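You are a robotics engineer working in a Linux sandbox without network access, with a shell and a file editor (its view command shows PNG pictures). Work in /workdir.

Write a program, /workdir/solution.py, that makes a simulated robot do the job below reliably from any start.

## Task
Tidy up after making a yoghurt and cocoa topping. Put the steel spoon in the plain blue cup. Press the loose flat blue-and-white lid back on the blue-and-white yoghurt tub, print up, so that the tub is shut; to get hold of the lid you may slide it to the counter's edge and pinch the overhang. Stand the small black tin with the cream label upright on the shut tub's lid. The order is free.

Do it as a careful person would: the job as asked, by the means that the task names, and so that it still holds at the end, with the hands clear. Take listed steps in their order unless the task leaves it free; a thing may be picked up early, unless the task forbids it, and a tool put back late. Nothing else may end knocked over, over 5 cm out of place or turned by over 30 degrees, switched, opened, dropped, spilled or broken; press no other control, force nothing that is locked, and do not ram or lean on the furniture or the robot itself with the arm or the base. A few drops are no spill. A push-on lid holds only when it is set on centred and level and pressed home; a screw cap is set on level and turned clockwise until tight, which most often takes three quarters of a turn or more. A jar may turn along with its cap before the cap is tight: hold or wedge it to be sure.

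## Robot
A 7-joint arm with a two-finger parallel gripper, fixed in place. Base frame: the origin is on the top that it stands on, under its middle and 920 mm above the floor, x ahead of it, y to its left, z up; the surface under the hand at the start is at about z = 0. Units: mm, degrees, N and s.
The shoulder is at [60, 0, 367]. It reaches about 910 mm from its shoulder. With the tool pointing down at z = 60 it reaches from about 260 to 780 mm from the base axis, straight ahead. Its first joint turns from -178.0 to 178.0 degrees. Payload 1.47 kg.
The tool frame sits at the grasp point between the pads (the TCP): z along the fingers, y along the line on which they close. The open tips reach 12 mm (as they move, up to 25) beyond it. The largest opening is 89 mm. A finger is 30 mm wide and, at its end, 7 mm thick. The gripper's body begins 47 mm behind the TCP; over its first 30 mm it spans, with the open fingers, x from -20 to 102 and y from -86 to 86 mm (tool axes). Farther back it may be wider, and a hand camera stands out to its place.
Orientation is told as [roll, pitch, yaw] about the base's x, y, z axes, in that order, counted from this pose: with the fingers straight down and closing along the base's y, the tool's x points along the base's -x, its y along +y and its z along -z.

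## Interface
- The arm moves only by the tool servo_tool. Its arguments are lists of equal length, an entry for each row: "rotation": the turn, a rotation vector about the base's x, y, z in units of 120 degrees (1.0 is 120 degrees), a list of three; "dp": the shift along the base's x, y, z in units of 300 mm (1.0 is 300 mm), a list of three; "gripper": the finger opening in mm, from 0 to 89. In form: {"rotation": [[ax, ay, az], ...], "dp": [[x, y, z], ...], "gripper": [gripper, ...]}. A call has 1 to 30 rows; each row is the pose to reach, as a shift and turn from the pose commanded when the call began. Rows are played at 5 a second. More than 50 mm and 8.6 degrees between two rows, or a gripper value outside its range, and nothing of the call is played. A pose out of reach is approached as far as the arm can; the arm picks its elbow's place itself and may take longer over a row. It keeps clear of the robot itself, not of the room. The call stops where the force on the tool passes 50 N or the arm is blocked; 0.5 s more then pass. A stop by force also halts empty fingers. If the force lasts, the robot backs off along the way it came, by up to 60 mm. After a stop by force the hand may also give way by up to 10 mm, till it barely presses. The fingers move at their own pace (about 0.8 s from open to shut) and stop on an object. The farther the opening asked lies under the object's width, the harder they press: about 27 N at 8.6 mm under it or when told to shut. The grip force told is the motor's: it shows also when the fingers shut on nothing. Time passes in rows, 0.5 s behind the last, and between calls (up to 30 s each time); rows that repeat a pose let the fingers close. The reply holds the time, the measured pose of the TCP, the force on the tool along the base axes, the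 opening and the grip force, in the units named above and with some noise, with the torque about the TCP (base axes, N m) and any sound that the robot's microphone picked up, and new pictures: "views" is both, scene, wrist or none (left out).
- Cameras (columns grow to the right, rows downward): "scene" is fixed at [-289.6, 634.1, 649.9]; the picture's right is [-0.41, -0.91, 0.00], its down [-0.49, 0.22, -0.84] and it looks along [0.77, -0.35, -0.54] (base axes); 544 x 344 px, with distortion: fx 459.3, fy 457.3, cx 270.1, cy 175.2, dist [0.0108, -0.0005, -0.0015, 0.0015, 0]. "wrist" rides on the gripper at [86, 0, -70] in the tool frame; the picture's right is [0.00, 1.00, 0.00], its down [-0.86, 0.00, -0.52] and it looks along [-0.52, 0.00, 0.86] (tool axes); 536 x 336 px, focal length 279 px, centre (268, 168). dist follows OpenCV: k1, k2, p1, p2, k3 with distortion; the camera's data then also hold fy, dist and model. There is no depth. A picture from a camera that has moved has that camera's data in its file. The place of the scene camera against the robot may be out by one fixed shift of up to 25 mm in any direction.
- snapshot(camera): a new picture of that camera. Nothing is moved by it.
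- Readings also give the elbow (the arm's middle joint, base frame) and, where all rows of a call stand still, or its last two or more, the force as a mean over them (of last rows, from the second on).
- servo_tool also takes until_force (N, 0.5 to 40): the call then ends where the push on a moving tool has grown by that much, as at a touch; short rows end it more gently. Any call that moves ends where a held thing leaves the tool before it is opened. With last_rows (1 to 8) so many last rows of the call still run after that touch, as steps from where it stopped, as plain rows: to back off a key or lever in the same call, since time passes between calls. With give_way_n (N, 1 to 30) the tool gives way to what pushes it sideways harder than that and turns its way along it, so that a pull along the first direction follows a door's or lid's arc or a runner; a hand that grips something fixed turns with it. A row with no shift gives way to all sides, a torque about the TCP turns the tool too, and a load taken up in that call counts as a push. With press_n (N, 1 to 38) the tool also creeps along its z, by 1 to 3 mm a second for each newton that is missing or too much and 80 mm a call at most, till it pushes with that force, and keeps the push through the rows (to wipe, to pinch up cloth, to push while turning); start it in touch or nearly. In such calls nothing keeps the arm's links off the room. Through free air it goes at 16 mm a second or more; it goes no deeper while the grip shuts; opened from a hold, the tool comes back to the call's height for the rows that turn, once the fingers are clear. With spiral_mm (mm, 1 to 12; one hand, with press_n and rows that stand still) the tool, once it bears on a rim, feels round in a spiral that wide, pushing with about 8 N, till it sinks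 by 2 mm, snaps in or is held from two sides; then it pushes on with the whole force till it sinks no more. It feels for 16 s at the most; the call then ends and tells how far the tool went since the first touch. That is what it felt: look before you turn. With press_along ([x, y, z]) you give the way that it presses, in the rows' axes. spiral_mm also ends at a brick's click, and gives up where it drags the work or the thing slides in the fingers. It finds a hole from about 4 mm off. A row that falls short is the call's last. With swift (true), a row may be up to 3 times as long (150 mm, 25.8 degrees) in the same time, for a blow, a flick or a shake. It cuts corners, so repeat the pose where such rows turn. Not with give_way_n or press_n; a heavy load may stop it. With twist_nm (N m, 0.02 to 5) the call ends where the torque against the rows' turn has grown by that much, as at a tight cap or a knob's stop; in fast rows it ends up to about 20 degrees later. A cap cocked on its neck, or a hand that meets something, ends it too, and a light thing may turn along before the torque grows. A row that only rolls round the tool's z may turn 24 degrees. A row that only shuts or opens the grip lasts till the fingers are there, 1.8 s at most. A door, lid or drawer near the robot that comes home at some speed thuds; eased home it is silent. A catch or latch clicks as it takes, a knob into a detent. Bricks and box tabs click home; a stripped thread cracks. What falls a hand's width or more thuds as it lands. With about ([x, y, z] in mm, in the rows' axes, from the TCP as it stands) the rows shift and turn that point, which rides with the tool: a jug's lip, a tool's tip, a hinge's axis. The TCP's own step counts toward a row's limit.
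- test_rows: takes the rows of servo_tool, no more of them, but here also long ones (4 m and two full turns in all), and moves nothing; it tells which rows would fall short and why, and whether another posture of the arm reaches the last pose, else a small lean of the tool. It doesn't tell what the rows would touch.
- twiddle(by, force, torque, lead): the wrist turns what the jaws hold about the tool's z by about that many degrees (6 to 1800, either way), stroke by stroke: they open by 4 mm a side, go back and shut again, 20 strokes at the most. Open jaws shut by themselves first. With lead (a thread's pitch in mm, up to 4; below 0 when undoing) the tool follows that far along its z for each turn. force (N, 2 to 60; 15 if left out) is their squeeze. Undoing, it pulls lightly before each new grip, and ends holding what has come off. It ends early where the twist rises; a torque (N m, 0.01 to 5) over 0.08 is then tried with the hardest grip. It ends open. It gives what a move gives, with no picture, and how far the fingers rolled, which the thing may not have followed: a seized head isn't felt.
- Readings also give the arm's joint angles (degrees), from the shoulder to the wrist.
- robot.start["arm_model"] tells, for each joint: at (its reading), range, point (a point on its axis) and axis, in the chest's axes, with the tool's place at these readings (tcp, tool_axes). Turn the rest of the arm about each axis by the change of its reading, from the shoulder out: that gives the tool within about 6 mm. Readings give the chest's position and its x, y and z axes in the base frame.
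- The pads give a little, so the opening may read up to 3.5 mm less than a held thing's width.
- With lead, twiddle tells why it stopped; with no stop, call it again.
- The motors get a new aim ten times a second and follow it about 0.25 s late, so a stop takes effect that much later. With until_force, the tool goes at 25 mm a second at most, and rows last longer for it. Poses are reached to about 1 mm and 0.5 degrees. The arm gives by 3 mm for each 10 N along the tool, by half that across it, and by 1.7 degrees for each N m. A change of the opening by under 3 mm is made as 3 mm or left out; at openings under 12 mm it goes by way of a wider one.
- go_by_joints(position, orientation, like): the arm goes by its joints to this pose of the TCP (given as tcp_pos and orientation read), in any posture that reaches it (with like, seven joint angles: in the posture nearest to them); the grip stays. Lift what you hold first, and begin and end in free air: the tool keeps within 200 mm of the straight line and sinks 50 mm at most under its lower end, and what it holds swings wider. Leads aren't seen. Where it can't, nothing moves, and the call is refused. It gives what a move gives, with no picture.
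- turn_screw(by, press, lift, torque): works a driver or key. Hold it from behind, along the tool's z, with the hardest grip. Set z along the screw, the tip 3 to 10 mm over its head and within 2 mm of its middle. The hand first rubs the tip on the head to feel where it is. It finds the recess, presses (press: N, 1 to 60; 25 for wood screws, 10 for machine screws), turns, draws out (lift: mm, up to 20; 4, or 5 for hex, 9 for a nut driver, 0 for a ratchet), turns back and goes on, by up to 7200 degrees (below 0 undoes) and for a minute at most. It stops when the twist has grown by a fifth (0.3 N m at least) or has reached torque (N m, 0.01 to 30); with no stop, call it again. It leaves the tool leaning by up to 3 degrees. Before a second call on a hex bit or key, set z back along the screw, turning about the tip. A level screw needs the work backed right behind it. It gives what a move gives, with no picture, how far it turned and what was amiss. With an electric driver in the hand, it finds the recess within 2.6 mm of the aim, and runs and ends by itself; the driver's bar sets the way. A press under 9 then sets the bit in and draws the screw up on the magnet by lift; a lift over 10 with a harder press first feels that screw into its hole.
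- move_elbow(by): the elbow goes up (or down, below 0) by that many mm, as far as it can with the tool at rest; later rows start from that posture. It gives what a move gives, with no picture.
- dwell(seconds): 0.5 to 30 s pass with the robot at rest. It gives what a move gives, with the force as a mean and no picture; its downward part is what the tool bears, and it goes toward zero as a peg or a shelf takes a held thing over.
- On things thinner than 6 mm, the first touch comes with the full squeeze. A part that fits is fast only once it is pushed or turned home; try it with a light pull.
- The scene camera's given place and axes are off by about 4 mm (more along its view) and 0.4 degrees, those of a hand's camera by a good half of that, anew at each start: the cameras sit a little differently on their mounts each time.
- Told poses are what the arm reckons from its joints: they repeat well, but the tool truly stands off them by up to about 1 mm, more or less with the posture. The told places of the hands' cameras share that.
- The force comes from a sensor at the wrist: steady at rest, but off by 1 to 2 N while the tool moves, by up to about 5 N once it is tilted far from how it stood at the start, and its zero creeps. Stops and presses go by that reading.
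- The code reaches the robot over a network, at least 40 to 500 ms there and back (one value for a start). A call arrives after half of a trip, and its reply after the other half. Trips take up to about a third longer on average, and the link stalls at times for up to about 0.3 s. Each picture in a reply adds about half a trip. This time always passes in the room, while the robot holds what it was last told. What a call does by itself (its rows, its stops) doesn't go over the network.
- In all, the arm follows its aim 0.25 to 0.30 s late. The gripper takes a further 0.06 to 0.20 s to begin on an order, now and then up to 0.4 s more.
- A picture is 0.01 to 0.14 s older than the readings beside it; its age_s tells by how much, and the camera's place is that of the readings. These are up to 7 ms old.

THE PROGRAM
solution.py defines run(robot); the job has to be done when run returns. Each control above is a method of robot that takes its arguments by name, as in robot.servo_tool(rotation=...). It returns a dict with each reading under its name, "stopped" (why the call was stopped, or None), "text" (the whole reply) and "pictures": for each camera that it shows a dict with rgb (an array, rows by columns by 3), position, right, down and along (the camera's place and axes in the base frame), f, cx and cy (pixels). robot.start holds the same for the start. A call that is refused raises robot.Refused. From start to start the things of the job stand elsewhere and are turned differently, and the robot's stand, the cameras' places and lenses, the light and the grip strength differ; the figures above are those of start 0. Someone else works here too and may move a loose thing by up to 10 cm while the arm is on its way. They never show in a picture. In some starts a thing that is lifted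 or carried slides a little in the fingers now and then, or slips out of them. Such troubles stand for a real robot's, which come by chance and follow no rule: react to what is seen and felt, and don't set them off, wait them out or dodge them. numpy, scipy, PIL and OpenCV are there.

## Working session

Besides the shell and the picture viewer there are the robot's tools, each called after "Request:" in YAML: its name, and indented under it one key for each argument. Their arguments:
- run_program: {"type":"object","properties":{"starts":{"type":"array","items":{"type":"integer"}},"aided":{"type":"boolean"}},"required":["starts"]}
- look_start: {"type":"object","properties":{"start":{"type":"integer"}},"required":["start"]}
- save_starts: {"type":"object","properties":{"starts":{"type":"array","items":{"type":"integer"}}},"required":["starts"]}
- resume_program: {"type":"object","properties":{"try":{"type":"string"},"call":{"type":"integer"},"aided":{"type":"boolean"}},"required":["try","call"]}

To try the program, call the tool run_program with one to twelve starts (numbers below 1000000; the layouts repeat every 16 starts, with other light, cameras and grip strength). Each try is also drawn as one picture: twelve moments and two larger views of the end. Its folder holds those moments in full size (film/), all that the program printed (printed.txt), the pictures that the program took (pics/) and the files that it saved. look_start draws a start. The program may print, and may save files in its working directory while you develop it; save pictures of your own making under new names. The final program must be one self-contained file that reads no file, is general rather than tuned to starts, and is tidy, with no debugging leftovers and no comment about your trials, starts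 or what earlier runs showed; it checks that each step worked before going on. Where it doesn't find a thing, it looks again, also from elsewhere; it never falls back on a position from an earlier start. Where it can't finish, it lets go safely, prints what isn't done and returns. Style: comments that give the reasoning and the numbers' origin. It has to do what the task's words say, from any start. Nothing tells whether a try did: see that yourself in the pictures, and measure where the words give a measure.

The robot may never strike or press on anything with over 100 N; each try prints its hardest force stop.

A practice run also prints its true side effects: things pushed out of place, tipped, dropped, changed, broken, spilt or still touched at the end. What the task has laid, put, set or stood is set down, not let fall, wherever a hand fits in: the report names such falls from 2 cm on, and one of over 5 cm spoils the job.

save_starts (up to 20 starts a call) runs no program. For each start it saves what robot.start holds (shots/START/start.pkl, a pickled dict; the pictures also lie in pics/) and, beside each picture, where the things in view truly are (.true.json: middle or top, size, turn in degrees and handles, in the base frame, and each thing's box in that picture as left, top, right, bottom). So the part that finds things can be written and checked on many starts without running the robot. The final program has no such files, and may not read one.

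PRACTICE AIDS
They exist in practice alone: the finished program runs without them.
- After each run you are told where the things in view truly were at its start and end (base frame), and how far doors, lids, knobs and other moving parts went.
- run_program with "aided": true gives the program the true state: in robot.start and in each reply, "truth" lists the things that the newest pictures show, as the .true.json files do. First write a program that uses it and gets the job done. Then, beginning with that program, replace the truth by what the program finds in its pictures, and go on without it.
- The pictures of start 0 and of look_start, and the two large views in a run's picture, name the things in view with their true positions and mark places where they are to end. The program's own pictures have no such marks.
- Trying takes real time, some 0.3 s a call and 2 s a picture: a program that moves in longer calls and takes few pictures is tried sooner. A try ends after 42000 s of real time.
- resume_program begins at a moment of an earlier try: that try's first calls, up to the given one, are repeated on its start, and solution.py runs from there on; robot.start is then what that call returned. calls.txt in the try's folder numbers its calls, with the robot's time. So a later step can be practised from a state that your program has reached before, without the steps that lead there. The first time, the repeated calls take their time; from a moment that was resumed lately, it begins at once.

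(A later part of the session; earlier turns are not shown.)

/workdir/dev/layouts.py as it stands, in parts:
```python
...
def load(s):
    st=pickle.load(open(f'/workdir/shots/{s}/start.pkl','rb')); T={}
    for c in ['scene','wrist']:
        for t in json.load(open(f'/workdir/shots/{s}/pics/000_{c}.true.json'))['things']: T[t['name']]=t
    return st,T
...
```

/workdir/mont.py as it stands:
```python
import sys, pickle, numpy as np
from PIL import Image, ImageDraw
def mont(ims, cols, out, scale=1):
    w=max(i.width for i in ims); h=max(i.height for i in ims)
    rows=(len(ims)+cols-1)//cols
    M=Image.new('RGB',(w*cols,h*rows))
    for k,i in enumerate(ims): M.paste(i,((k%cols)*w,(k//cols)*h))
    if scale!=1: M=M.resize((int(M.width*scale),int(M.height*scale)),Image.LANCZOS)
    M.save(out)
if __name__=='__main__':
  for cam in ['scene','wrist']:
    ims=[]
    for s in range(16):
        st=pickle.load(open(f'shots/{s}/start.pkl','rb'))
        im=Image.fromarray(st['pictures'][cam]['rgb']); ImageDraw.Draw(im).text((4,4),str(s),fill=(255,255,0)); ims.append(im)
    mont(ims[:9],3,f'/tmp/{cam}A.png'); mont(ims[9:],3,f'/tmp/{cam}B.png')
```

```bash
cd /workdir && cat dev/lib.py dev/showlog.py dev/data.py; sed -e 's/\[cold brew[^]]*\][^]]*\]//g' runs/029_start0/trace.txt | cut -c1-260 | sed -n 1,140p
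```

```text
import warnings,glob,types,sys,os
warnings.simplefilter('ignore')
for _f in sorted(glob.glob('/workdir/src/[1-9]*.py')): exec(compile(open(_f).read(),_f,'exec'))
sys.path.insert(0,'/workdir')
from dev.data import *
def pic_of(e):
    a=Arm.__new__(Arm); a.note(e[3]); return Picture(e[2]['pictures'][e[1]],a if e[1]=='wrist' else None)
def true_place(T,n):
    nm={'lid':'lid','tub':'dairy tub','cup':'bean cup','tin':'cocoa tin','spoon':'cupping spoon'}[n]; t=T[nm]; p=np.array(t['centre'])
    if n=='spoon': p=p+heading(t['yaw'])*(86-BOWL_R)
    return p
SEE=dict(lid=see_lid,tub=see_tub,cup=see_cup,tin=see_tin,spoon=see_spoon)
import sys,pickle
sys.path.insert(0,'/workdir')
from mont import mont
from PIL import Image, ImageDraw
log=pickle.load(open(sys.argv[1]+'/log.pkl','rb'))
sel=[int(x) for x in sys.argv[2].split(',')] if len(sys.argv)>2 and sys.argv[2]!='all' else range(len(log))
ims=[]
for i in sel:
    tag,cam,r=log[i][:3]
    im=Image.fromarray(r['pictures'][cam]['rgb']); ImageDraw.Draw(im).text((4,4),f'{i} {tag}',fill=(255,255,0)); ims.append(im)
mont(ims,int(sys.argv[3]) if len(sys.argv)>3 else 3,'/tmp/a.png',float(sys.argv[4]) if len(sys.argv)>4 else 1)
import glob,pickle,numpy as np
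from PIL import Image, ImageDraw
import sys; sys.path.insert(0,'/workdir')
from mont import mont
def surveys():
    for d in sorted(glob.glob('/workdir/runs/02[78]_start*')):
        log=pickle.load(open(d+'/log.pkl','rb')); T={}
        for e in log:
            for t in e[2]['truth']: T[t['name']]=t
        yield int(d.split('start')[1]),log,T
def show(ims,cols,scale=1,out='/tmp/a.png'):
    L=[]
    for tag,a in ims:
        if a.dtype!=np.uint8: a=np.clip(a*255,0,255).astype(np.uint8)
        im=Image.fromarray(a).convert('RGB'); ImageDraw.Draw(im).text((4,4),str(tag),fill=(255,0,0)); L.append(im)
    mont(L,cols,out,scale)
1 first_sight_of_lid<get_bearings PIC 0 
2 first_sight_of_lid<get_bearings PIC 1 
3 jump<enter<_ent<view<first_sight_of_lid<get_bearings t 3.2 [361.7, 495.2, 315.4] F [0.4, 0.1, 0.1] w 88.8 q [ 46  15   3 105  36  55 -92]   
4 view<first_sight_of_lid<get_bearings PIC 2 
    seen lid [331.3 531.9   9.5] 1.00 err [ 1.3 -0.1]
5 jump<enter<_ent<view<survey<get_bearings t 7.1 [442.9, 676.0, 391.5] F [-0.4, 0.1, 0.7] w 88.8 q [60 36  1 73 -1 32  0]   
6 view<survey<get_bearings PIC 3 
7 jump<enter<_ent<view<survey<get_bearings t 8.9 [641.5, 574.1, 389.7] F [0.1, -0.3, 0.7] w 88.8 q [42 43  3 68 -4 23  2]   
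8 view<survey<get_bearings PIC 4 
9 jump<enter<_ent<view<survey<get_bearings t 10.9 [644.2, 409.5, 396.2] F [-0.3, 0.1, 0.7] w 88.8 q [34 25  2 85 -1 39  1]   
10 view<survey<get_bearings PIC 5 
11 jump<enter<_ent<view<survey<get_bearings t 13.2 [566.2, 170.1, 395.7] F [-0.3, 0.2, 0.6] w 88.8 q [ 18  -9   0 128   0  30   0]   
12 view<survey<get_bearings PIC 6 
13 jump<enter<_ent<view<survey<get_bearings t 16.4 [350.3, 220.6, 395.6] F [0.1, 0.3, 0.1] w 88.8 q [ 19 -28   0 137  33  70 -95]   
14 view<survey<get_bearings PIC 7 
15 jump<enter<_ent<view<survey<get_bearings t 19.5 [448.6, 457.5, 395.8] F [-0.1, -0.1, 0.6] w 88.8 q [ 38   6   7 108  26  44 -52]   
16 view<survey<get_bearings PIC 8 
    seen tub [488.1 681.2 109. ] 0.90 err [1.1 2.2]
    seen cup [406.8 170.7  85. ] 0.85 err [ 1.8 -0.3]
    seen tin [607.  582.8 115. ] 0.98 err [ 1.  -0.2]
    seen spoon [278.2 404.1   6. ] 0.90 err [ 4.  -4.8]
    plans the lid [(np.float64(21.9), [70, 230]), (np.float64(22.5), [50, 230]), (np.float64(25.7), [70, 270]), (np.float64(26.0), [30, 230])] [ 48.  53.  -2.  45.  33.  81. -92.] cam [0. 0. 0. 0. 0. 0.]
17 jump<enter<_ent<calibrate<get_bearings t 36.3 [262.4, 415.5, 316.0] F [0.2, 0.3, 0.0] w 88.8 q [  39   -4   12  128   38   58 -103]   
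18 can_follow<enter<_ent<calibrate<get_bearings every row is in reach
19 move<calibrate<get_bearings t 37.6 [261.6, 416.1, 315.9] F [0.4, 0.1, -0.1] w 88.8 q [  39   -4   12  128   38   58 -103]   
20 calibrate<get_bearings PIC 9 
    seen lid [330.  531.9   9.5] 1.00 err [ 0.  -0.1]
21 move<calibrate<get_bearings t 41.2 [357.0, 504.5, 126.3] F [0.3, 0.2, -0.1] w 88.8 q [  40   38   13  104   36   41 -112]   
22 calibrate<get_bearings PIC 10 
    seen lid [330.2 531.3   9.5] 1.00 err [ 0.2 -0.7]
23 move<calibrate<get_bearings t 45.0 [451.9, 592.8, 314.9] F [0.3, 0.3, 0.1] w 88.8 q [ 43  53   8  45  25  80 -89]   
24 calibrate<get_bearings PIC 11 
    seen lid [331.6 531.6   9.5] 1.00 err [ 1.6 -0.4]
    plans the lid [(np.float64(22.6), [-70, 230]), (np.float64(23.4), [-50, 230]), (np.float64(26.4), [-70, 270]), (np.float64(27.1), [-50, 270])] [ 77.  -4.  -2. 128. -37.  57. 103.] cam [0. 0. 0. 0. 0. 0.]
25 jump<enter<_ent<calibrate<get_bearings t 50.0 [310.0, 665.4, 315.3] F [-0.4, 0.0, 0.6] w 88.8 q [ 79  54   0  44 -31  81  91]   
26 can_follow<enter<_ent<calibrate<get_bearings every row is in reach
27 move<calibrate<get_bearings t 51.2 [310.1, 665.4, 315.6] F [-0.3, 0.0, 0.5] w 88.8 q [ 79  54   0  44 -31  81  91]   
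28 calibrate<get_bearings PIC 12 
    seen lid [332.8 532.7   9.5] 1.00 err [2.8 0.7]
29 move<calibrate<get_bearings t 54.0 [293.7, 536.2, 125.4] F [-0.3, 0.2, 0.3] w 88.8 q [ 79  37  -4 104 -43  43 115]   
30 calibrate<get_bearings PIC 13 
    seen lid [330.6 533.8   9.5] 1.00 err [0.6 1.8]
31 move<calibrate<get_bearings t 57.0 [278.0, 407.5, 316.1] F [-0.3, 0.2, 0.3] w 88.8 q [ 76  -4  -2 128 -38  57 102]   
32 calibrate<get_bearings PIC 14 
    seen lid [330.1 532.8   9.5] 1.00 err [0.1 0.8]
33 jump<enter<_ent<view<find<shut_tub t 60.5 [293.0, 531.3, 316.0] F [-0.5, 0.1, 0.7] w 88.8 q [ 76  15   0 105 -37  56  93]   
34 view<find<shut_tub PIC 15 
    seen spoon [276.7 404.1   6. ] 0.93 err [ 2.5 -4.7]
    seen lid [331.4 532.1   9.5] 1.00 err [1.4 0.1]
    plans push the lid [(np.float64(4.8), [-180.0, 59.0]), (np.float64(5.0), [-180.0, 59.0]), (np.float64(6.6), [-190.0, 60.0]), (np.float64(6.6), [-190.0, 60.0])] [  66.   22.   -0.   91.    0.   67. -114.] cam [ 2.13 -0.85 -0.89  0.12  0.2  -0.41]
35 jump<enter<_ent<push_lid<shut_tub t 67.7 [351.3, 531.7, 309.7] F [0.0, 0.0, 0.0] w 88.8 q [  59   27    3   83   -2   69 -118]   
36 grip<enter<_ent<push_lid<shut_tub t 69.3 [351.3, 531.7, 309.6] F [-0.1, 0.1, 0.0] w 70.0 q [  59   27    3   83   -2   69 -118]   
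37 can_follow<enter<_ent<push_lid<shut_tub every row is in reach
38 move<visit<close_in<push_lid<shut_tub t 71.6 [351.3, 532.4, 135.2] F [0.0, 0.1, -0.1] w 70.0 q [  59   40    3   93   -2   47 -118]   
39 glance<close_in<push_lid<shut_tub PIC 16 
    seen lid [329.6 532.3   9.5] 1.00 err [-0.4  0.3]
40 move<visit<push_lid<shut_tub t 73.8 [389.2, 532.4, 47.7] F [-0.2, -0.1, 0.2] w 70.0 q [  56   53    3   86   -3   41 -120]      
41 feel<creep<push_lid<shut_tub t 76.4 [389.3, 532.1, 22.9] F [0.1, 0.1, 0.0] w 70.0 q [  57   56    2   84   -2   39 -121]       
42 feel<push_lid<shut_tub t 80.0 [319.6, 532.4, 22.8] F [0.2, 0.1, 0.0] w 70.0 q [  62   51    2   95   -3   34 -114]    [lid [271 532   5] tilt 0 yaw -84.0]    
    seen lid [270.9 532.3   9.5] 1.00 err [-0.1  0.3]
43 move<leave<push_lid<shut_tub t 81.0 [326.3, 531.8, 22.7] F [-0.2, 0.3, 0.0] w 70.0 q [  62   51    2   94   -3   34 -114]       
44 move<leave<push_lid<shut_tub t 82.2 [325.7, 532.6, 47.8] F [-0.2, 0.0, 0.0] w 70.0 q [  61   48    2   95   -3   36 -114]      
45 move<leave<push_lid<shut_tub t 83.8 [291.4, 532.5, 134.4] F [-0.1, -0.1, 0.1] w 70.0 q [  64   36    2  101   -2   44 -112]   
46 move<leave<push_lid<shut_tub t 86.0 [291.2, 532.0, 310.4] F [-0.1, 0.1, 0.0] w 70.0 q [  62   22    5   91   -2   67 -112]   
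47 jump<enter<_ent<view<find<shut_tub t 87.8 [294.9, 502.2, 316.1] F [0.1, 0.3, 0.0] w 70.0 q [ 53  11   2 111  37  55 -94]   
48 grip<enter<_ent<view<find<shut_tub t 89.5 [294.9, 502.3, 316.1] F [-0.1, 0.3, 0.0] w 88.8 q [ 53  11   2 111  37  55 -94]   
49 view<find<shut_tub PIC 17 
    seen spoon [276.3 404.1   6. ] 0.89 err [ 2.  -4.7]
    seen lid [272.4 532.    9.5] 1.00 err [ 1.4 -0. ]
50 jump<enter<_ent<view<find<shut_tub t 95.2 [468.6, 649.3, 315.1] F [-0.3, 0.2, 0.4] w 88.8 q [59 40 -1 73  1 35 -1]   
51 view<find<shut_tub PIC 18 
    seen lid [272.8 532.8   9.5] 0.74 err [1.8 0.8]
    seen tin [608.2 582.7 115. ] 0.93 err [ 2.2 -0.3]
    seen tub [488.1 679.5 109. ] 0.87 err [1.1 0.5]
    plans pinch the lid [(np.float64(15.2), [0.0, 1.0, 50.0]), (np.float64(15.7), [0.0, -1.0, 50.0]), (np.float64(16.9), [10.0, 1.0, 50.0]), (np.float64(17.3), [10.0, -1.0, 50.0])] [100.  47.  -5. 102. -83.  90.  58.] cam [ 2.13 -0.85 -0.89  0.12  0.2  -0.41]
52 jump<enter<_ent<cover_tub<shut_tub t 101.5 [168.9, 532.2, 310.1] F [-0.5, 0.6, 1.4] w 88.8 q [105  36   1 102 -78 101  49]   
53 grip<enter<_ent<cover_tub<shut_tub t 103.3 [168.8, 532.2, 309.8] F [-0.2, 0.8, 1.2] w 39.6 q [105  36   1 102 -78 101  49]   
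54 can_follow<enter<_ent<cover_tub<shut_tub every row is in reach
55 move<visit<close_in<cover_tub<shut_tub t 105.8 [168.7, 531.0, 125.4] F [-0.4, 0.6, 1.3] w 39.6 q [105  62   1  90 -77  98  63]   
56 glance<close_in<cover_tub<shut_tub PIC 19 
    seen lid [267.8 534.7   9.5] 1.00 err [-3.2  2.7]
57 move<visit<cover_tub<shut_tub t 108.2 [163.9, 535.1, 4.8] F [-0.2, 0.5, 1.5] w 39.6 q [106  85   0  68 -76  98  64]     
58 feel<creep<cover_tub<shut_tub t 111.8 [204.2, 534.8, 4.5] F [-0.4, 0.5, 1.3] w 39.6 q [103  83  -2  72 -78  94  65]     
59 grip<take<cover_tub<shut_tub t 113.5 [204.0, 534.8, 4.4] F [-0.4, 0.6, 1.2] w 9.6 q [103  83  -2  72 -78  94  65]    [lid [271 532   5] tilt 1 yaw -84.0]  
60 move<visit<cover_tub<shut_tub t 114.8 [204.0, 534.2, 22.0] F [-0.4, 0.7, 0.9] w 9.6 q [103  80  -2  75 -78  94  65]    [lid [271 532  23] tilt 1 yaw -84.0]  
61 move<visit<cover_tub<shut_tub t 116.7 [255.0, 534.4, 70.5] F [-0.3, 0.6, 0.9] w 9.6 q [ 99  70  -4  86 -81  90  65]    [lid [322 531  71] tilt 1 yaw -84.0]
62 move<visit<cover_tub<shut_tub t 119.5 [253.9, 534.5, 214.9] F [-0.4, 0.6, 1.0] w 9.6 q [100  47  -5 101 -82  91  58]    [lid [321 531 215] tilt 1 yaw -84.0]
63 can_follow<carry_to<cover_tub<shut_tub every row is in reach
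64 move<visit<carry_to<cover_tub<shut_tub t 122.1 [333.5, 627.3, 214.3] F [-0.2, 0.5, 1.3] w 9.6 q [  92   50  -10   97 -106   71   60]    [lid [398 647 215] tilt 1 yaw -65.0]
65 glance<carry_to<cover_tub<shut_tub PIC 20 
    RECOVER <run_path>.Trouble: the tub is not where it was
66 move<leave<recover<_rec t 123.7 [332.6, 626.1, 215.5] F [-0.3, 0.5, 1.2] w 9.6 q [  92   50  -10   96 -106   71   60]    [lid [397 645 216] tilt 1 yaw -65.0]
67 move<leave<recover<_rec t 125.5 [253.4, 534.6, 214.8] F [-0.4, 0.6, 1.1] w 9.6 q [ 99  47  -4 101 -83  91  58]    [lid [321 532 215] tilt 1 yaw -84.0]
68 move<leave<recover<_rec t 127.3 [254.6, 534.4, 70.2] F [-0.3, 0.5, 1.4] w 9.6 q [ 98  70  -3  86 -82  90  65]    [lid [322 532  71] tilt 1 yaw -84.0]
69 move<leave<recover<_rec t 128.8 [203.9, 535.0, 22.2] F [-0.6, 1.0, 1.3] w 9.6 q [102  80  -1  75 -79  94  65]    [lid [271 532  23] tilt 1 yaw -84.0]  
70 feel<leave<recover<_rec t 131.4 [204.3, 535.0, 4.8] F [-0.6, 0.7, 1.6] w 9.6 q [102  83  -1  72 -79  94  65]    [lid [272 532   5] tilt 1 yaw -84.0]  
71 grip<leave<recover<_rec t 133.1 [204.4, 534.9, 4.7] F [-0.3, 0.5, 1.3] w 39.6 q [102  83  -1  72 -79  94  65]    [lid [272 532   5] tilt 0 yaw -84.0]  
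72 move<leave<recover<_rec t 134.3 [164.0, 533.8, 4.2] F [-0.5, 0.5, 1.3] w 39.6 q [106  84   1  69 -76  98  64]     
73 move<leave<recover<_rec t 136.2 [168.8, 531.6, 125.2] F [-0.2, 0.6, 1.1] w 39.6 q [105  62   1  89 -77  98  63]   
74 move<leave<recover<_rec t 138.4 [168.2, 531.9, 310.2] F [-0.5, 0.6, 1.0] w 39.6 q [105  36   1 102 -78 101  49]   
    RECOVER <run_path>.Trouble: the tub is not shut
75 jump<enter<_ent<view<find<stow_spoon t 140.8 [375.6, 191.3, 315.4] F [-0.2, 0.2, 0.4] w 39.6 q [ 44 -23   3 146 -36  57 100]   
76 grip<enter<_ent<view<find<stow_spoon t 142.6 [375.7, 191.6, 315.4] F [-0.3, 0.2, 0.3] w 88.4 q [ 44 -23   3 146 -36  57 100]   
77 view<find<stow_spoon PIC 21 
    seen cup [406.9 170.3  85. ] 0.89 err [ 1.9 -0.7]
78 jump<enter<_ent<view<find<stow_spoon t 147.2 [239.6, 401.5, 315.3] F [-0.6, 0.1, 0.3] w 88.4 q [ 71 -10   7 134 -37  54  98]   
79 view<find<stow_spoon PIC 22 
    seen lid [273.  531.5   9.5] 0.95 err [ 1.  -0.5]
    seen cup [408.8 168.7  85. ] 0.89 err [ 3.8 -2.3]
    seen spoon [277.2 408.1   6. ] 1.00 err [ 2.9 -0.8]
    plans the spoon [(np.float64(37.7), [0, 260]), (np.float64(39.7), [0, 330]), (np.float64(43.7), [6, 260]), (np.float64(43.7), [-6, 260])] [ 52.  12.  -0. 114.   0.  54.  56.] cam [ 2.13 -0.85 -0.89  0.12  0.2  -0.41]
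80 jump<enter<_ent<stow_spoon t 152.8 [368.9, 400.8, 309.9] F [-0.2, -0.1, 0.1] w 88.4 q [ 51   8   1 110   0  62  57]   
81 grip<enter<_ent<stow_spoon t 154.7 [369.0, 400.8, 310.0] F [0.0, 0.3, 0.0] w 29.6 q [ 51   8   1 110   0  62  57]   
82 can_follow<enter<_ent<stow_spoon every row is in reach
83 move<visit<close_in<stow_spoon t 156.7 [370.3, 401.0, 169.5] F [-0.1, 0.1, 0.3] w 29.6 q [ 50  20   2 119  -1  41  58]   
84 glance<close_in<stow_spoon PIC 23 
    seen spoon [278.2 408.2   6. ] 0.91 err [ 4.  -0.7]
85 move<visit<stow_spoon t 158.7 [381.7, 400.0, 52.0] F [-0.2, 0.3, -0.1] w 29.6 q [ 50  36   1 117  -2  26  57]    [cupping spoon [337 360   7] tilt 0 yaw -166.0]    
86 feel<stow_spoon t 162.8 [380.3, 400.5, 25.9] F [-0.3, 0.2, 0.3] w 29.6 q [ 50  40   1 116  -2  23  57] stopped in row 15: the force on the tool changed by as much  {'stopped in row 15': "the force on the tool changed by as much as was asked; the commanded p
87 move<visit<stow_spoon t 163.8 [380.1, 400.3, 26.6] F [-0.2, 0.0, -0.1] w 29.6 q [ 50  40   1 116  -2  23  57]         
88 grip<take<stow_spoon t 165.7 [380.2, 400.4, 26.6] F [-0.1, 0.0, 0.2] w 0.0 q [ 50  40   1 116  -2  23  57]         
    RECOVER <run_path>.Trouble: the fingers did not close on the spoon
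89 move<leave<recover<_rec t 166.9 [380.2, 400.6, 27.7] F [-0.1, 0.1, -0.1] w 0.0 q [ 50  40   1 116  -2  24  57]         
90 move<leave<recover<_rec t 168.1 [380.5, 399.9, 51.2] F [-0.2, 0.0, 0.0] w 0.0 q [ 50  36   1 118  -2  26  57]        
91 move<leave<recover<_rec t 169.7 [370.3, 400.6, 170.6] F [0.0, 0.2, 0.1] w 0.0 q [ 50  20   2 120  -1  41  57]   
92 move<leave<recover<_rec t 171.7 [370.2, 400.3, 309.9] F [0.1, 0.0, 0.2] w 0.0 q [ 49   8   3 110   0  62  57]   
93 jump<enter<_ent<view<find<shut_tub t 174.3 [236.0, 525.7, 316.4] F [-0.3, 0.2, 0.5] w 0.0 q [ 79  11   2 111 -38  55  94]   
94 grip<enter<_ent<view<find<shut_tub t 177.3 [235.9, 525.6, 316.1] F [-0.2, 0.0, 0.6] w 88.8 q [ 79  11   2 111 -38  55  94]   
95 view<find<shut_tub PIC 24 
    seen spoon [275.3 308.9   6. ] 0.88 err [ 3.9 -6. ]
    seen lid [273.3 531.7   9.5] 1.00 err [ 1.3 -0.3]
96 jump<enter<_ent<view<find<shut_tub t 182.7 [468.4, 647.7, 315.6] F [-0.2, 0.4, 0.6] w 88.8 q [58 40 -1 74  1 35 -1]   
97 view<find<shut_tub PIC 25 
    seen lid [273.5 532.4   9.5] 0.80 err [1.5 0.4]
    seen tin [608.3 582.6 115. ] 0.93 err [ 2.3 -0.4]
    seen tub [488.3 679.5 109. ] 0.90 err [1.3 0.5]
    plans pinch the lid [(np.float64(15.6), [0.0, 1.0, 50.0]), (np.float64(16.1), [0.0, -1.0, 50.0]), (np.float64(17.4), [10.0, 1.0, 50.0]), (np.float64(17.8), [10.0, -1.0, 50.0])] [100.  47.  -5. 102. -83.  90.  58.] cam [ 2.13 -0.85 -0.89  0.12  0.2  -0.41]
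98 jump<enter<_ent<cover_tub<shut_tub t 189.1 [169.2, 531.6, 310.2] F [-0.2, 0.9, 1.0] w 88.8 q [105  36   1 102 -78 101  50]   
99 grip<enter<_ent<cover_tub<shut_tub t 190.9 [169.2, 531.6, 310.1] F [-0.4, 0.8, 1.2] w 40.0 q [105  36   1 102 -78 101  50]   
100 can_follow<enter<_ent<cover_tub<shut_tub every row is in reach
```

```bash
cd /workdir && sed -e 's/\[cold brew[^]]*\][^]]*\]//g' runs/029_start0/trace.txt | cut -c1-330 | grep -E "spoon|cup|RECOVER" | grep -v "shut_tub" | sed -n 22,100p | sed -e 's/<_ent//; s/np.float64//g' | cut -c1-250; python dev/showlog.py runs/029_start0 19,20,23 2 1.5
```

```text
85 move<visit<stow_spoon t 158.7 [381.7, 400.0, 52.0] F [-0.2, 0.3, -0.1] w 29.6 q [ 50  36   1 117  -2  26  57]    [cupping spoon [337 360   7] tilt 0 yaw -166.0]    
86 feel<stow_spoon t 162.8 [380.3, 400.5, 25.9] F [-0.3, 0.2, 0.3] w 29.6 q [ 50  40   1 116  -2  23  57] stopped in row 15: the force on the tool changed by as much  {'stopped in row 15': "the force on the tool changed by as much as was asked; the c
87 move<visit<stow_spoon t 163.8 [380.1, 400.3, 26.6] F [-0.2, 0.0, -0.1] w 29.6 q [ 50  40   1 116  -2  23  57]         
88 grip<take<stow_spoon t 165.7 [380.2, 400.4, 26.6] F [-0.1, 0.0, 0.2] w 0.0 q [ 50  40   1 116  -2  23  57]         
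    RECOVER <run_path>.Trouble: the fingers did not close on the spoon
    seen spoon [275.3 308.9   6. ] 0.88 err [ 3.9 -6. ]
    RECOVER <run_path>.Trouble: the tub is not where it was
    RECOVER <run_path>.Trouble: the tub is not shut
121 jump<enter<view<find<stow_spoon t 228.4 [377.1, 189.2, 315.2] F [-0.4, 0.0, 0.2] w 39.6 q [ 44 -23   3 146 -36  57 101]   
122 grip<enter<view<find<stow_spoon t 230.2 [377.3, 189.6, 315.4] F [-0.4, 0.1, 0.4] w 88.8 q [ 44 -23   3 146 -36  57 101]   
123 view<find<stow_spoon PIC 28 
    seen cup [406.9 170.4  85. ] 0.83 err [ 1.9 -0.6]
124 jump<enter<view<find<stow_spoon t 234.8 [238.3, 312.3, 315.9] F [-0.4, 0.1, 0.6] w 88.8 q [ 75 -25   2 148 -36  58 101]   
125 view<find<stow_spoon PIC 29 
    seen cup [408.6 169.6  85. ] 0.92 err [ 3.6 -1.4]
    seen spoon [274.8 315.9   6. ] 1.00 err [3.4 0.9]
    plans the spoon [((38.9), [0, 260]), ((41.2), [0, 330]), ((44.8), [-6, 260]), ((45.0), [6, 260])] [ 49.   5.  -0. 123.   0.  52.  27.] cam [ 2.13 -0.85 -0.89  0.12  0.2  -0.41]
126 jump<enter<stow_spoon t 241.3 [361.5, 349.4, 310.2] F [-0.4, 0.0, 0.1] w 88.8 q [ 52  -1  -3 120   0  60  28]   
127 grip<enter<stow_spoon t 243.1 [361.6, 349.2, 310.0] F [-0.2, 0.1, 0.1] w 30.4 q [ 52   0  -3 120   0  60  28]   
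128 can_follow<enter<stow_spoon every row is in reach
129 move<visit<close_in<stow_spoon t 245.2 [361.3, 349.6, 170.3] F [-0.1, 0.1, 0.5] w 30.4 q [ 51  13  -2 130   1  38  27]   
130 glance<close_in<stow_spoon PIC 30 
    seen spoon [273.6 315.8   6. ] 1.00 err [2.1 0.8]
131 move<visit<stow_spoon t 247.2 [369.5, 352.9, 51.6] F [0.0, 0.3, 0.3] w 30.4 q [ 48  32   1 127  -2  21  29]       
132 feel<stow_spoon t 251.2 [369.9, 353.0, 25.7] F [-0.3, -0.3, 1.4] w 30.4 q [ 48  36   0 126  -2  18  29] stopped in row 15: the force on the tool changed by as much  {'stopped in row 15': "the force on the tool changed by as much as was asked; the
133 move<visit<stow_spoon t 252.4 [369.7, 353.2, 26.8] F [-0.1, 0.2, 0.3] w 30.4 q [ 47  36   1 126  -2  18  28]        
134 grip<take<stow_spoon t 254.1 [369.8, 353.0, 26.7] F [0.1, 0.1, 0.1] w 4.0 q [ 47  36   1 126  -2  18  28]        
135 move<visit<stow_spoon t 256.2 [369.7, 352.1, 168.3] F [-0.3, 0.1, 0.0] w 0.0 q [ 46  14   2 128  -1  38  28] stopped in row 7: the held thing left the tool; the commande {'stopped in row 7': 'the held thing left the tool; the commanded pose is no
    RECOVER <run_path>.Trouble: stopped in row 7: the held thing left the tool; the commanded pose is now the measured one
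    RECOVER <run_path>.Trouble: the tub is not where it was
    RECOVER <run_path>.Trouble: the tub is not shut
165 jump<enter<view<find<stow_spoon t 315.7 [377.2, 189.7, 315.9] F [-0.5, 0.2, 0.4] w 39.6 q [ 44 -23   2 146 -36  57 101]   
166 grip<enter<view<find<stow_spoon t 317.5 [377.2, 190.5, 316.1] F [-0.7, 0.4, 0.3] w 88.8 q [ 44 -23   2 146 -36  57 101]   
167 view<find<stow_spoon PIC 35 
    seen cup [406.9 170.5  85. ] 0.95 err [ 1.9 -0.5]
168 jump<enter<view<find<stow_spoon t 321.1 [235.3, 319.4, 315.8] F [-0.5, 0.1, 0.6] w 88.8 q [ 74 -24   3 147 -36  57 101]   
169 view<find<stow_spoon PIC 36 
    seen cup [409.4 169.2  85. ] 0.91 err [ 4.4 -1.8]
    seen spoon [286.3 317.6   6. ] 0.99 err [3.2 0. ]
    plans the spoon [((38.7), [0, 260]), ((40.9), [0, 330]), ((44.6), [-6, 260]), ((44.8), [6, 260])] [ 51.   8.  -0. 119.   0.  53.  15.] cam [ 2.13 -0.85 -0.89  0.12  0.2  -0.41]
170 jump<enter<stow_spoon t 327.0 [362.0, 371.5, 310.4] F [-0.3, 0.1, 0.3] w 88.8 q [ 56   3  -5 117   0  61  15]   
171 grip<enter<stow_spoon t 329.0 [362.1, 371.7, 310.6] F [-0.2, 0.0, 0.0] w 30.0 q [ 56   3  -5 117   0  61  15]   
172 can_follow<enter<stow_spoon every row is in reach
173 move<visit<close_in<stow_spoon t 331.1 [361.4, 371.7, 169.6] F [-0.3, 0.1, 0.2] w 30.0 q [ 55  15  -4 126   1  39  15]   
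174 glance<close_in<stow_spoon PIC 37 
    seen spoon [285.  317.7   6. ] 1.00 err [1.9 0.1]
175 move<visit<stow_spoon t 333.2 [369.5, 377.4, 51.8] F [-0.3, 0.2, 0.3] w 30.0 q [ 52  34  -2 123   3  23  12]       
176 feel<stow_spoon t 337.2 [369.0, 377.4, 25.8] F [-0.5, 0.0, 0.9] w 30.0 q [ 52  38  -1 122   3  20  12] stopped in row 15: the force on the tool changed by as much  {'stopped in row 15': "the force on the tool changed by as much as was asked; the 
177 move<visit<stow_spoon t 338.2 [368.9, 377.4, 26.9] F [-0.4, 0.2, 0.2] w 30.0 q [ 53  37  -2 122   3  20  13]        
178 grip<take<stow_spoon t 340.1 [368.7, 377.3, 26.7] F [-0.4, 0.1, 0.3] w 4.0 q [ 53  38  -2 122   3  20  13]    [cupping spoon [338 355   7] tilt 0 yaw -145.0]     
179 move<visit<stow_spoon t 343.3 [369.5, 377.9, 260.2] F [-0.3, 0.2, -0.4] w 4.0 q [ 53   8  -2 119   1  53  15]    [cupping spoon [339 356 241] tilt 1 yaw -145.0]
180 can_follow<carry_to<stow_spoon every row is in reach
181 move<visit<carry_to<stow_spoon t 349.7 [405.8, 219.1, 260.1] F [0.0, 0.7, -0.5] w 4.0 q [ 64  25 -14 105 -29  94 146]    [cupping spoon [405 225 219] tilt 55 yaw 93.0]
182 glance<carry_to<stow_spoon PIC 38 
    RECOVER <run_path>.Trouble: the cup is not where it was
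183 move<leave<recover<_rec t 351.1 [407.1, 219.8, 260.0] F [0.0, 0.4, -0.2] w 4.0 q [ 64  25 -14 105 -28  94 145]    [cupping spoon [406 226 218] tilt 54 yaw 93.0]
184 move<leave<recover<_rec t 357.1 [369.3, 377.6, 259.9] F [-0.2, 0.1, -0.1] w 4.0 q [ 52   8  -1 119   0  53  15]    [cupping spoon [338 356 240] tilt 5 yaw -145.0]
185 feel<leave<recover<_rec t 363.9 [369.0, 377.5, 199.9] F [-0.3, 0.2, 0.0] w 4.0 q [ 51  13  -1 123   0  43  16]    [cupping spoon [338 356 179] tilt 5 yaw -145.0]
186 feel<leave<recover<_rec t 370.8 [369.3, 377.5, 140.7] F [-0.5, 0.0, -0.2] w 4.0 q [ 54  20  -3 125   2  35  14]    [cupping spoon [338 356 120] tilt 5 yaw -145.0]
187 feel<leave<recover<_rec t 377.6 [368.9, 377.8, 80.6] F [-0.2, 0.2, -0.3] w 4.0 q [ 53  29  -2 124   2  26  14]    [cupping spoon [338 356  60] tilt 5 yaw -145.0] 
188 feel<leave<recover<_rec t 383.8 [368.4, 376.7, 27.7] F [-0.3, 0.6, 1.5] w 4.0 q [ 52  37  -2 122   2  20  14]    [cupping spoon [337 355   9] tilt 1 yaw -145.0]    
189 grip<leave<recover<_rec t 385.4 [369.0, 377.3, 27.2] F [-0.2, -0.1, 0.1] w 30.0 q [ 52  37  -1 122   2  20  14]    [cupping spoon [338 354   7] tilt 0 yaw -145.0]     
    RECOVER <run_path>.Trouble: the tub is not where it was
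    RECOVER <run_path>.Trouble: the tub is not shut
221 jump<enter<view<find<stow_spoon t 443.5 [377.9, 190.1, 316.0] F [-0.4, 0.3, 0.5] w 39.6 q [ 44 -23   2 146 -36  57 101]   
222 grip<enter<view<find<stow_spoon t 445.2 [378.0, 190.3, 315.9] F [-0.4, 0.1, 0.3] w 88.8 q [ 44 -23   2 146 -36  57 101]   
223 view<find<stow_spoon PIC 43 
    seen cup [407.1 170.4  85. ] 0.88 err [ 2.1 -0.6]
224 jump<enter<view<find<stow_spoon t 449.4 [247.1, 321.2, 315.7] F [-0.5, 0.1, 0.4] w 88.8 q [ 75 -22   1 146 -37  57 101]   
225 view<find<stow_spoon PIC 44 
    seen cup [407.9 169.8  85. ] 0.92 err [ 2.9 -1.2]
    seen spoon [285.1 317.2   6. ] 1.00 err [2.  1.6]
    plans the spoon [((38.7), [0, 260]), ((41.0), [0, 330]), ((44.6), [-6, 260]), ((44.9), [6, 260])] [ 51.   8.  -0. 119.   0.  53.  16.] cam [ 2.13 -0.85 -0.89  0.12  0.2  -0.41]
226 jump<enter<stow_spoon t 455.4 [362.0, 370.3, 310.1] F [-0.3, 0.2, 0.0] w 88.8 q [ 56   2  -5 117   0  61  16]   
227 grip<enter<stow_spoon t 457.2 [361.7, 370.4, 310.3] F [-0.3, 0.1, 0.0] w 30.4 q [ 56   2  -5 117   0  61  16]   
228 can_follow<enter<stow_spoon every row is in reach
229 move<visit<close_in<stow_spoon t 459.3 [361.4, 370.6, 170.2] F [-0.1, 0.2, -0.1] w 30.4 q [ 54  15  -3 126   2  39  15]   
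230 glance<close_in<stow_spoon PIC 45 
    seen spoon [285.4 317.1   6. ] 1.00 err [2.3 1.5]
```

View /tmp/a.png

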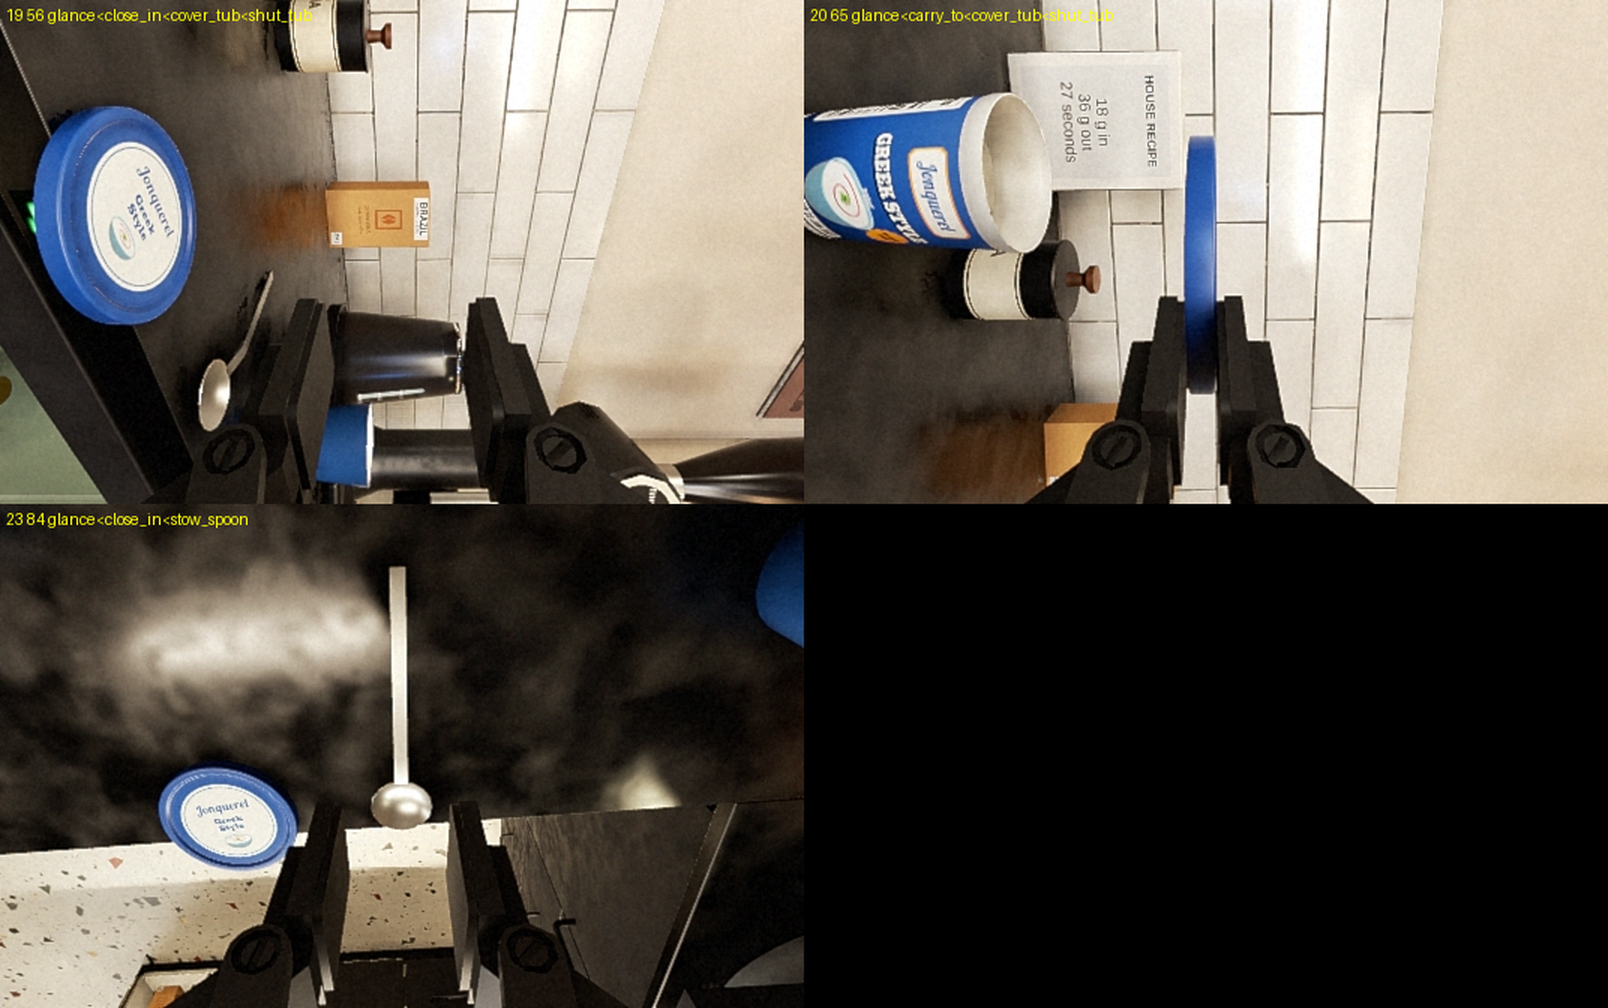

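```bash
cd /workdir && sed -e 's/\[cold brew[^]]*\][^]]*\]//g' runs/029_start0/trace.txt | tail -8 | cut -c1-250; python - <<'E'
import pickle
log=pickle.load(open('runs/029_start0/log.pkl','rb'))
for t in log[20][2]['truth']+log[38][2]['truth']: print({k:v for k,v in t.items() if k not in('box',)})
E
python dev/showlog.py runs/029_start0 38,20 2 1.5
```

```text
234 grip<take<stow_spoon t 468.1 [370.3, 375.5, 26.6] F [-0.4, 0.4, 0.3] w 4.0 q [ 51  37   0 122   0  20  16]    [cupping spoon [339 353   7] tilt 1 yaw -145.0]     
235 move<visit<stow_spoon t 470.2 [370.4, 375.6, 144.9] F [-0.2, 0.2, 0.2] w 0.0 q [ 50  20   0 124   0  36  16] stopped in row 7: the held thing left the tool; the commande {'stopped in row 7': 'the held thing left the tool; the commanded pose is no
    RECOVER <run_path>.Trouble: stopped in row 7: the held thing left the tool; the commanded pose is now the measured one
236 move<leave<recover<_rec t 471.8 [372.2, 377.4, 34.9] F [-2.3, -2.5, 16.9] w 0.0 q [ 50  36   0 122  -1  22  17]    [cupping spoon [350 360   7] tilt 1 yaw -146.0]     
237 move<leave<recover<_rec t 473.0 [368.3, 373.4, 43.9] F [-0.4, 0.3, 0.2] w 0.0 q [ 50  34   0 124  -1  22  16]    [cupping spoon [347 356   7] tilt 0 yaw -146.0]     
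238 move<leave<recover<_rec t 474.9 [361.0, 369.9, 169.3] F [-0.4, 0.3, 0.2] w 0.0 q [ 49  15   2 127   0  38  16]   
239 move<leave<recover<_rec t 476.8 [361.5, 370.9, 311.1] F [-0.5, 0.2, 0.1] w 0.0 q [ 48   2   3 117   0  60  16]   
cpu 66.746780315
{'name': 'cupping spoon', 'centre': [341.0, 403.0, 7.0], 'size': [172.0, 36.0, 15.0], 'yaw': 175.0, 'tilt': 0, 'foot_top_z': [-1.0, 15.0]}
{'name': 'bean cup', 'centre': [405.0, 171.0, 43.0], 'size': [92.0, 88.0, 85.0], 'yaw': 25.0, 'tilt': 0, 'foot_top_z': [0.0, 85.0]}
{'name': 'dairy tub', 'centre': [487.0, 679.0, 55.0], 'size': [90.0, 90.0, 109.0], 'yaw': -76.0, 'tilt': 0, 'foot_top_z': [0.0, 109.0]}
{'name': 'cocoa tin', 'centre': [606.0, 583.0, 43.0], 'size': [70.0, 70.0, 85.0], 'yaw': 169.0, 'tilt': 0, 'foot_top_z': [0.0, 85.0]}
{'name': 'lid', 'centre': [398.0, 647.0, 215.0], 'size': [98.0, 98.0, 10.0], 'yaw': -65.0, 'tilt': 1, 'foot_top_z': [209.0, 220.0]}
{'name': 'cocoa tin lid', 'centre': [606.0, 583.0, 100.0], 'size': [74.0, 74.0, 30.0], 'yaw': 169.0, 'tilt': 0, 'foot_top_z': [85.0, 115.0]}
{'name': 'recipe block', 'centre': [750.0, 730.0, 95.0], 'size': [150.0, 50.0, 190.0], 'yaw': -90.0, 'tilt': 0, 'foot_top_z': [0.0, 190.0]}
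{'name': 'cupping spoon', 'centre': [405.0, 225.0, 219.0], 'size': [172.0, 36.0, 15.0], 'yaw': 93.0, 'tilt': 55, 'foot_top_z': [144.0, 293.0]}
{'name': 'bean cup', 'centre': [405.0, 171.0, 43.0], 'size': [92.0, 88.0, 85.0], 'yaw': 25.0, 'tilt': 0, 'foot_top_z': [0.0, 85.0]}
{'name': 'dairy tub', 'centre': [487.0, 679.0, 55.0], 'size': [90.0, 90.0, 109.0], 'yaw': -76.0, 'tilt': 0, 'foot_top_z': [0.0, 109.0]}
{'name': 'cocoa tin', 'centre': [606.0, 583.0, 43.0], 'size': [70.0, 70.0, 85.0], 'yaw': 169.0, 'tilt': 0, 'foot_top_z': [0.0, 85.0]}
{'name': 'lid', 'centre': [272.0, 532.0, 5.0], 'size': [98.0, 98.0, 10.0], 'yaw': -84.0, 'tilt': 0, 'foot_top_z': [0.0, 10.0]}
{'name': 'kettle lid', 'centre': [616.0, 96.0, 215.0], 'handles': [[610.0, 111.0, 238.0]], 'moves': 'turns', 'axis': [0.94, 0.34, 0.0], 'pivot': [635.0, 41.0, 215.0], 'now': -0.0, 'shut_open': [0.0, 82.0]}
{'name': 'kettle', 'centre': [625.0, 69.0, 114.0], 'size': [219.0, 156.0, 196.0], 'yaw': -70.0, 'tilt': 0, 'foot_top_z': [16.0, 212.0], 'handles': [[657.0, -19.0, 129.0]]}
{'name': 'kettle switch', 'centre': [542.0, 14.0, 38.0], 'handles': [[539.0, 10.0, 42.0]], 'moves': 'turns', 'axis': [0.76, -0.64, 0.0], 'pivot': [567.0, 44.0, 38.0], 'now': -0.0, 'shut_open': [0.0, 14.0]}
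{'name': 'kettle base', 'centre': [614.0, 99.0, 12.0], 'size': [179.0, 179.0, 23.0], 'yaw': -70.0, 'tilt': 0, 'foot_top_z': [0.0, 23.0]}
{'name': 'coffee box', 'centre': [750.0, 302.0, 85.0], 'size': [100.0, 62.0, 170.0], 'yaw': -98.0, 'tilt': 0, 'foot_top_z': [0.0, 170.0]}
{'name': 'cocoa tin lid', 'centre': [606.0, 583.0, 100.0], 'size': [74.0, 74.0, 30.0], 'yaw': 169.0, 'tilt': 0, 'foot_top_z': [85.0, 115.0]}
```

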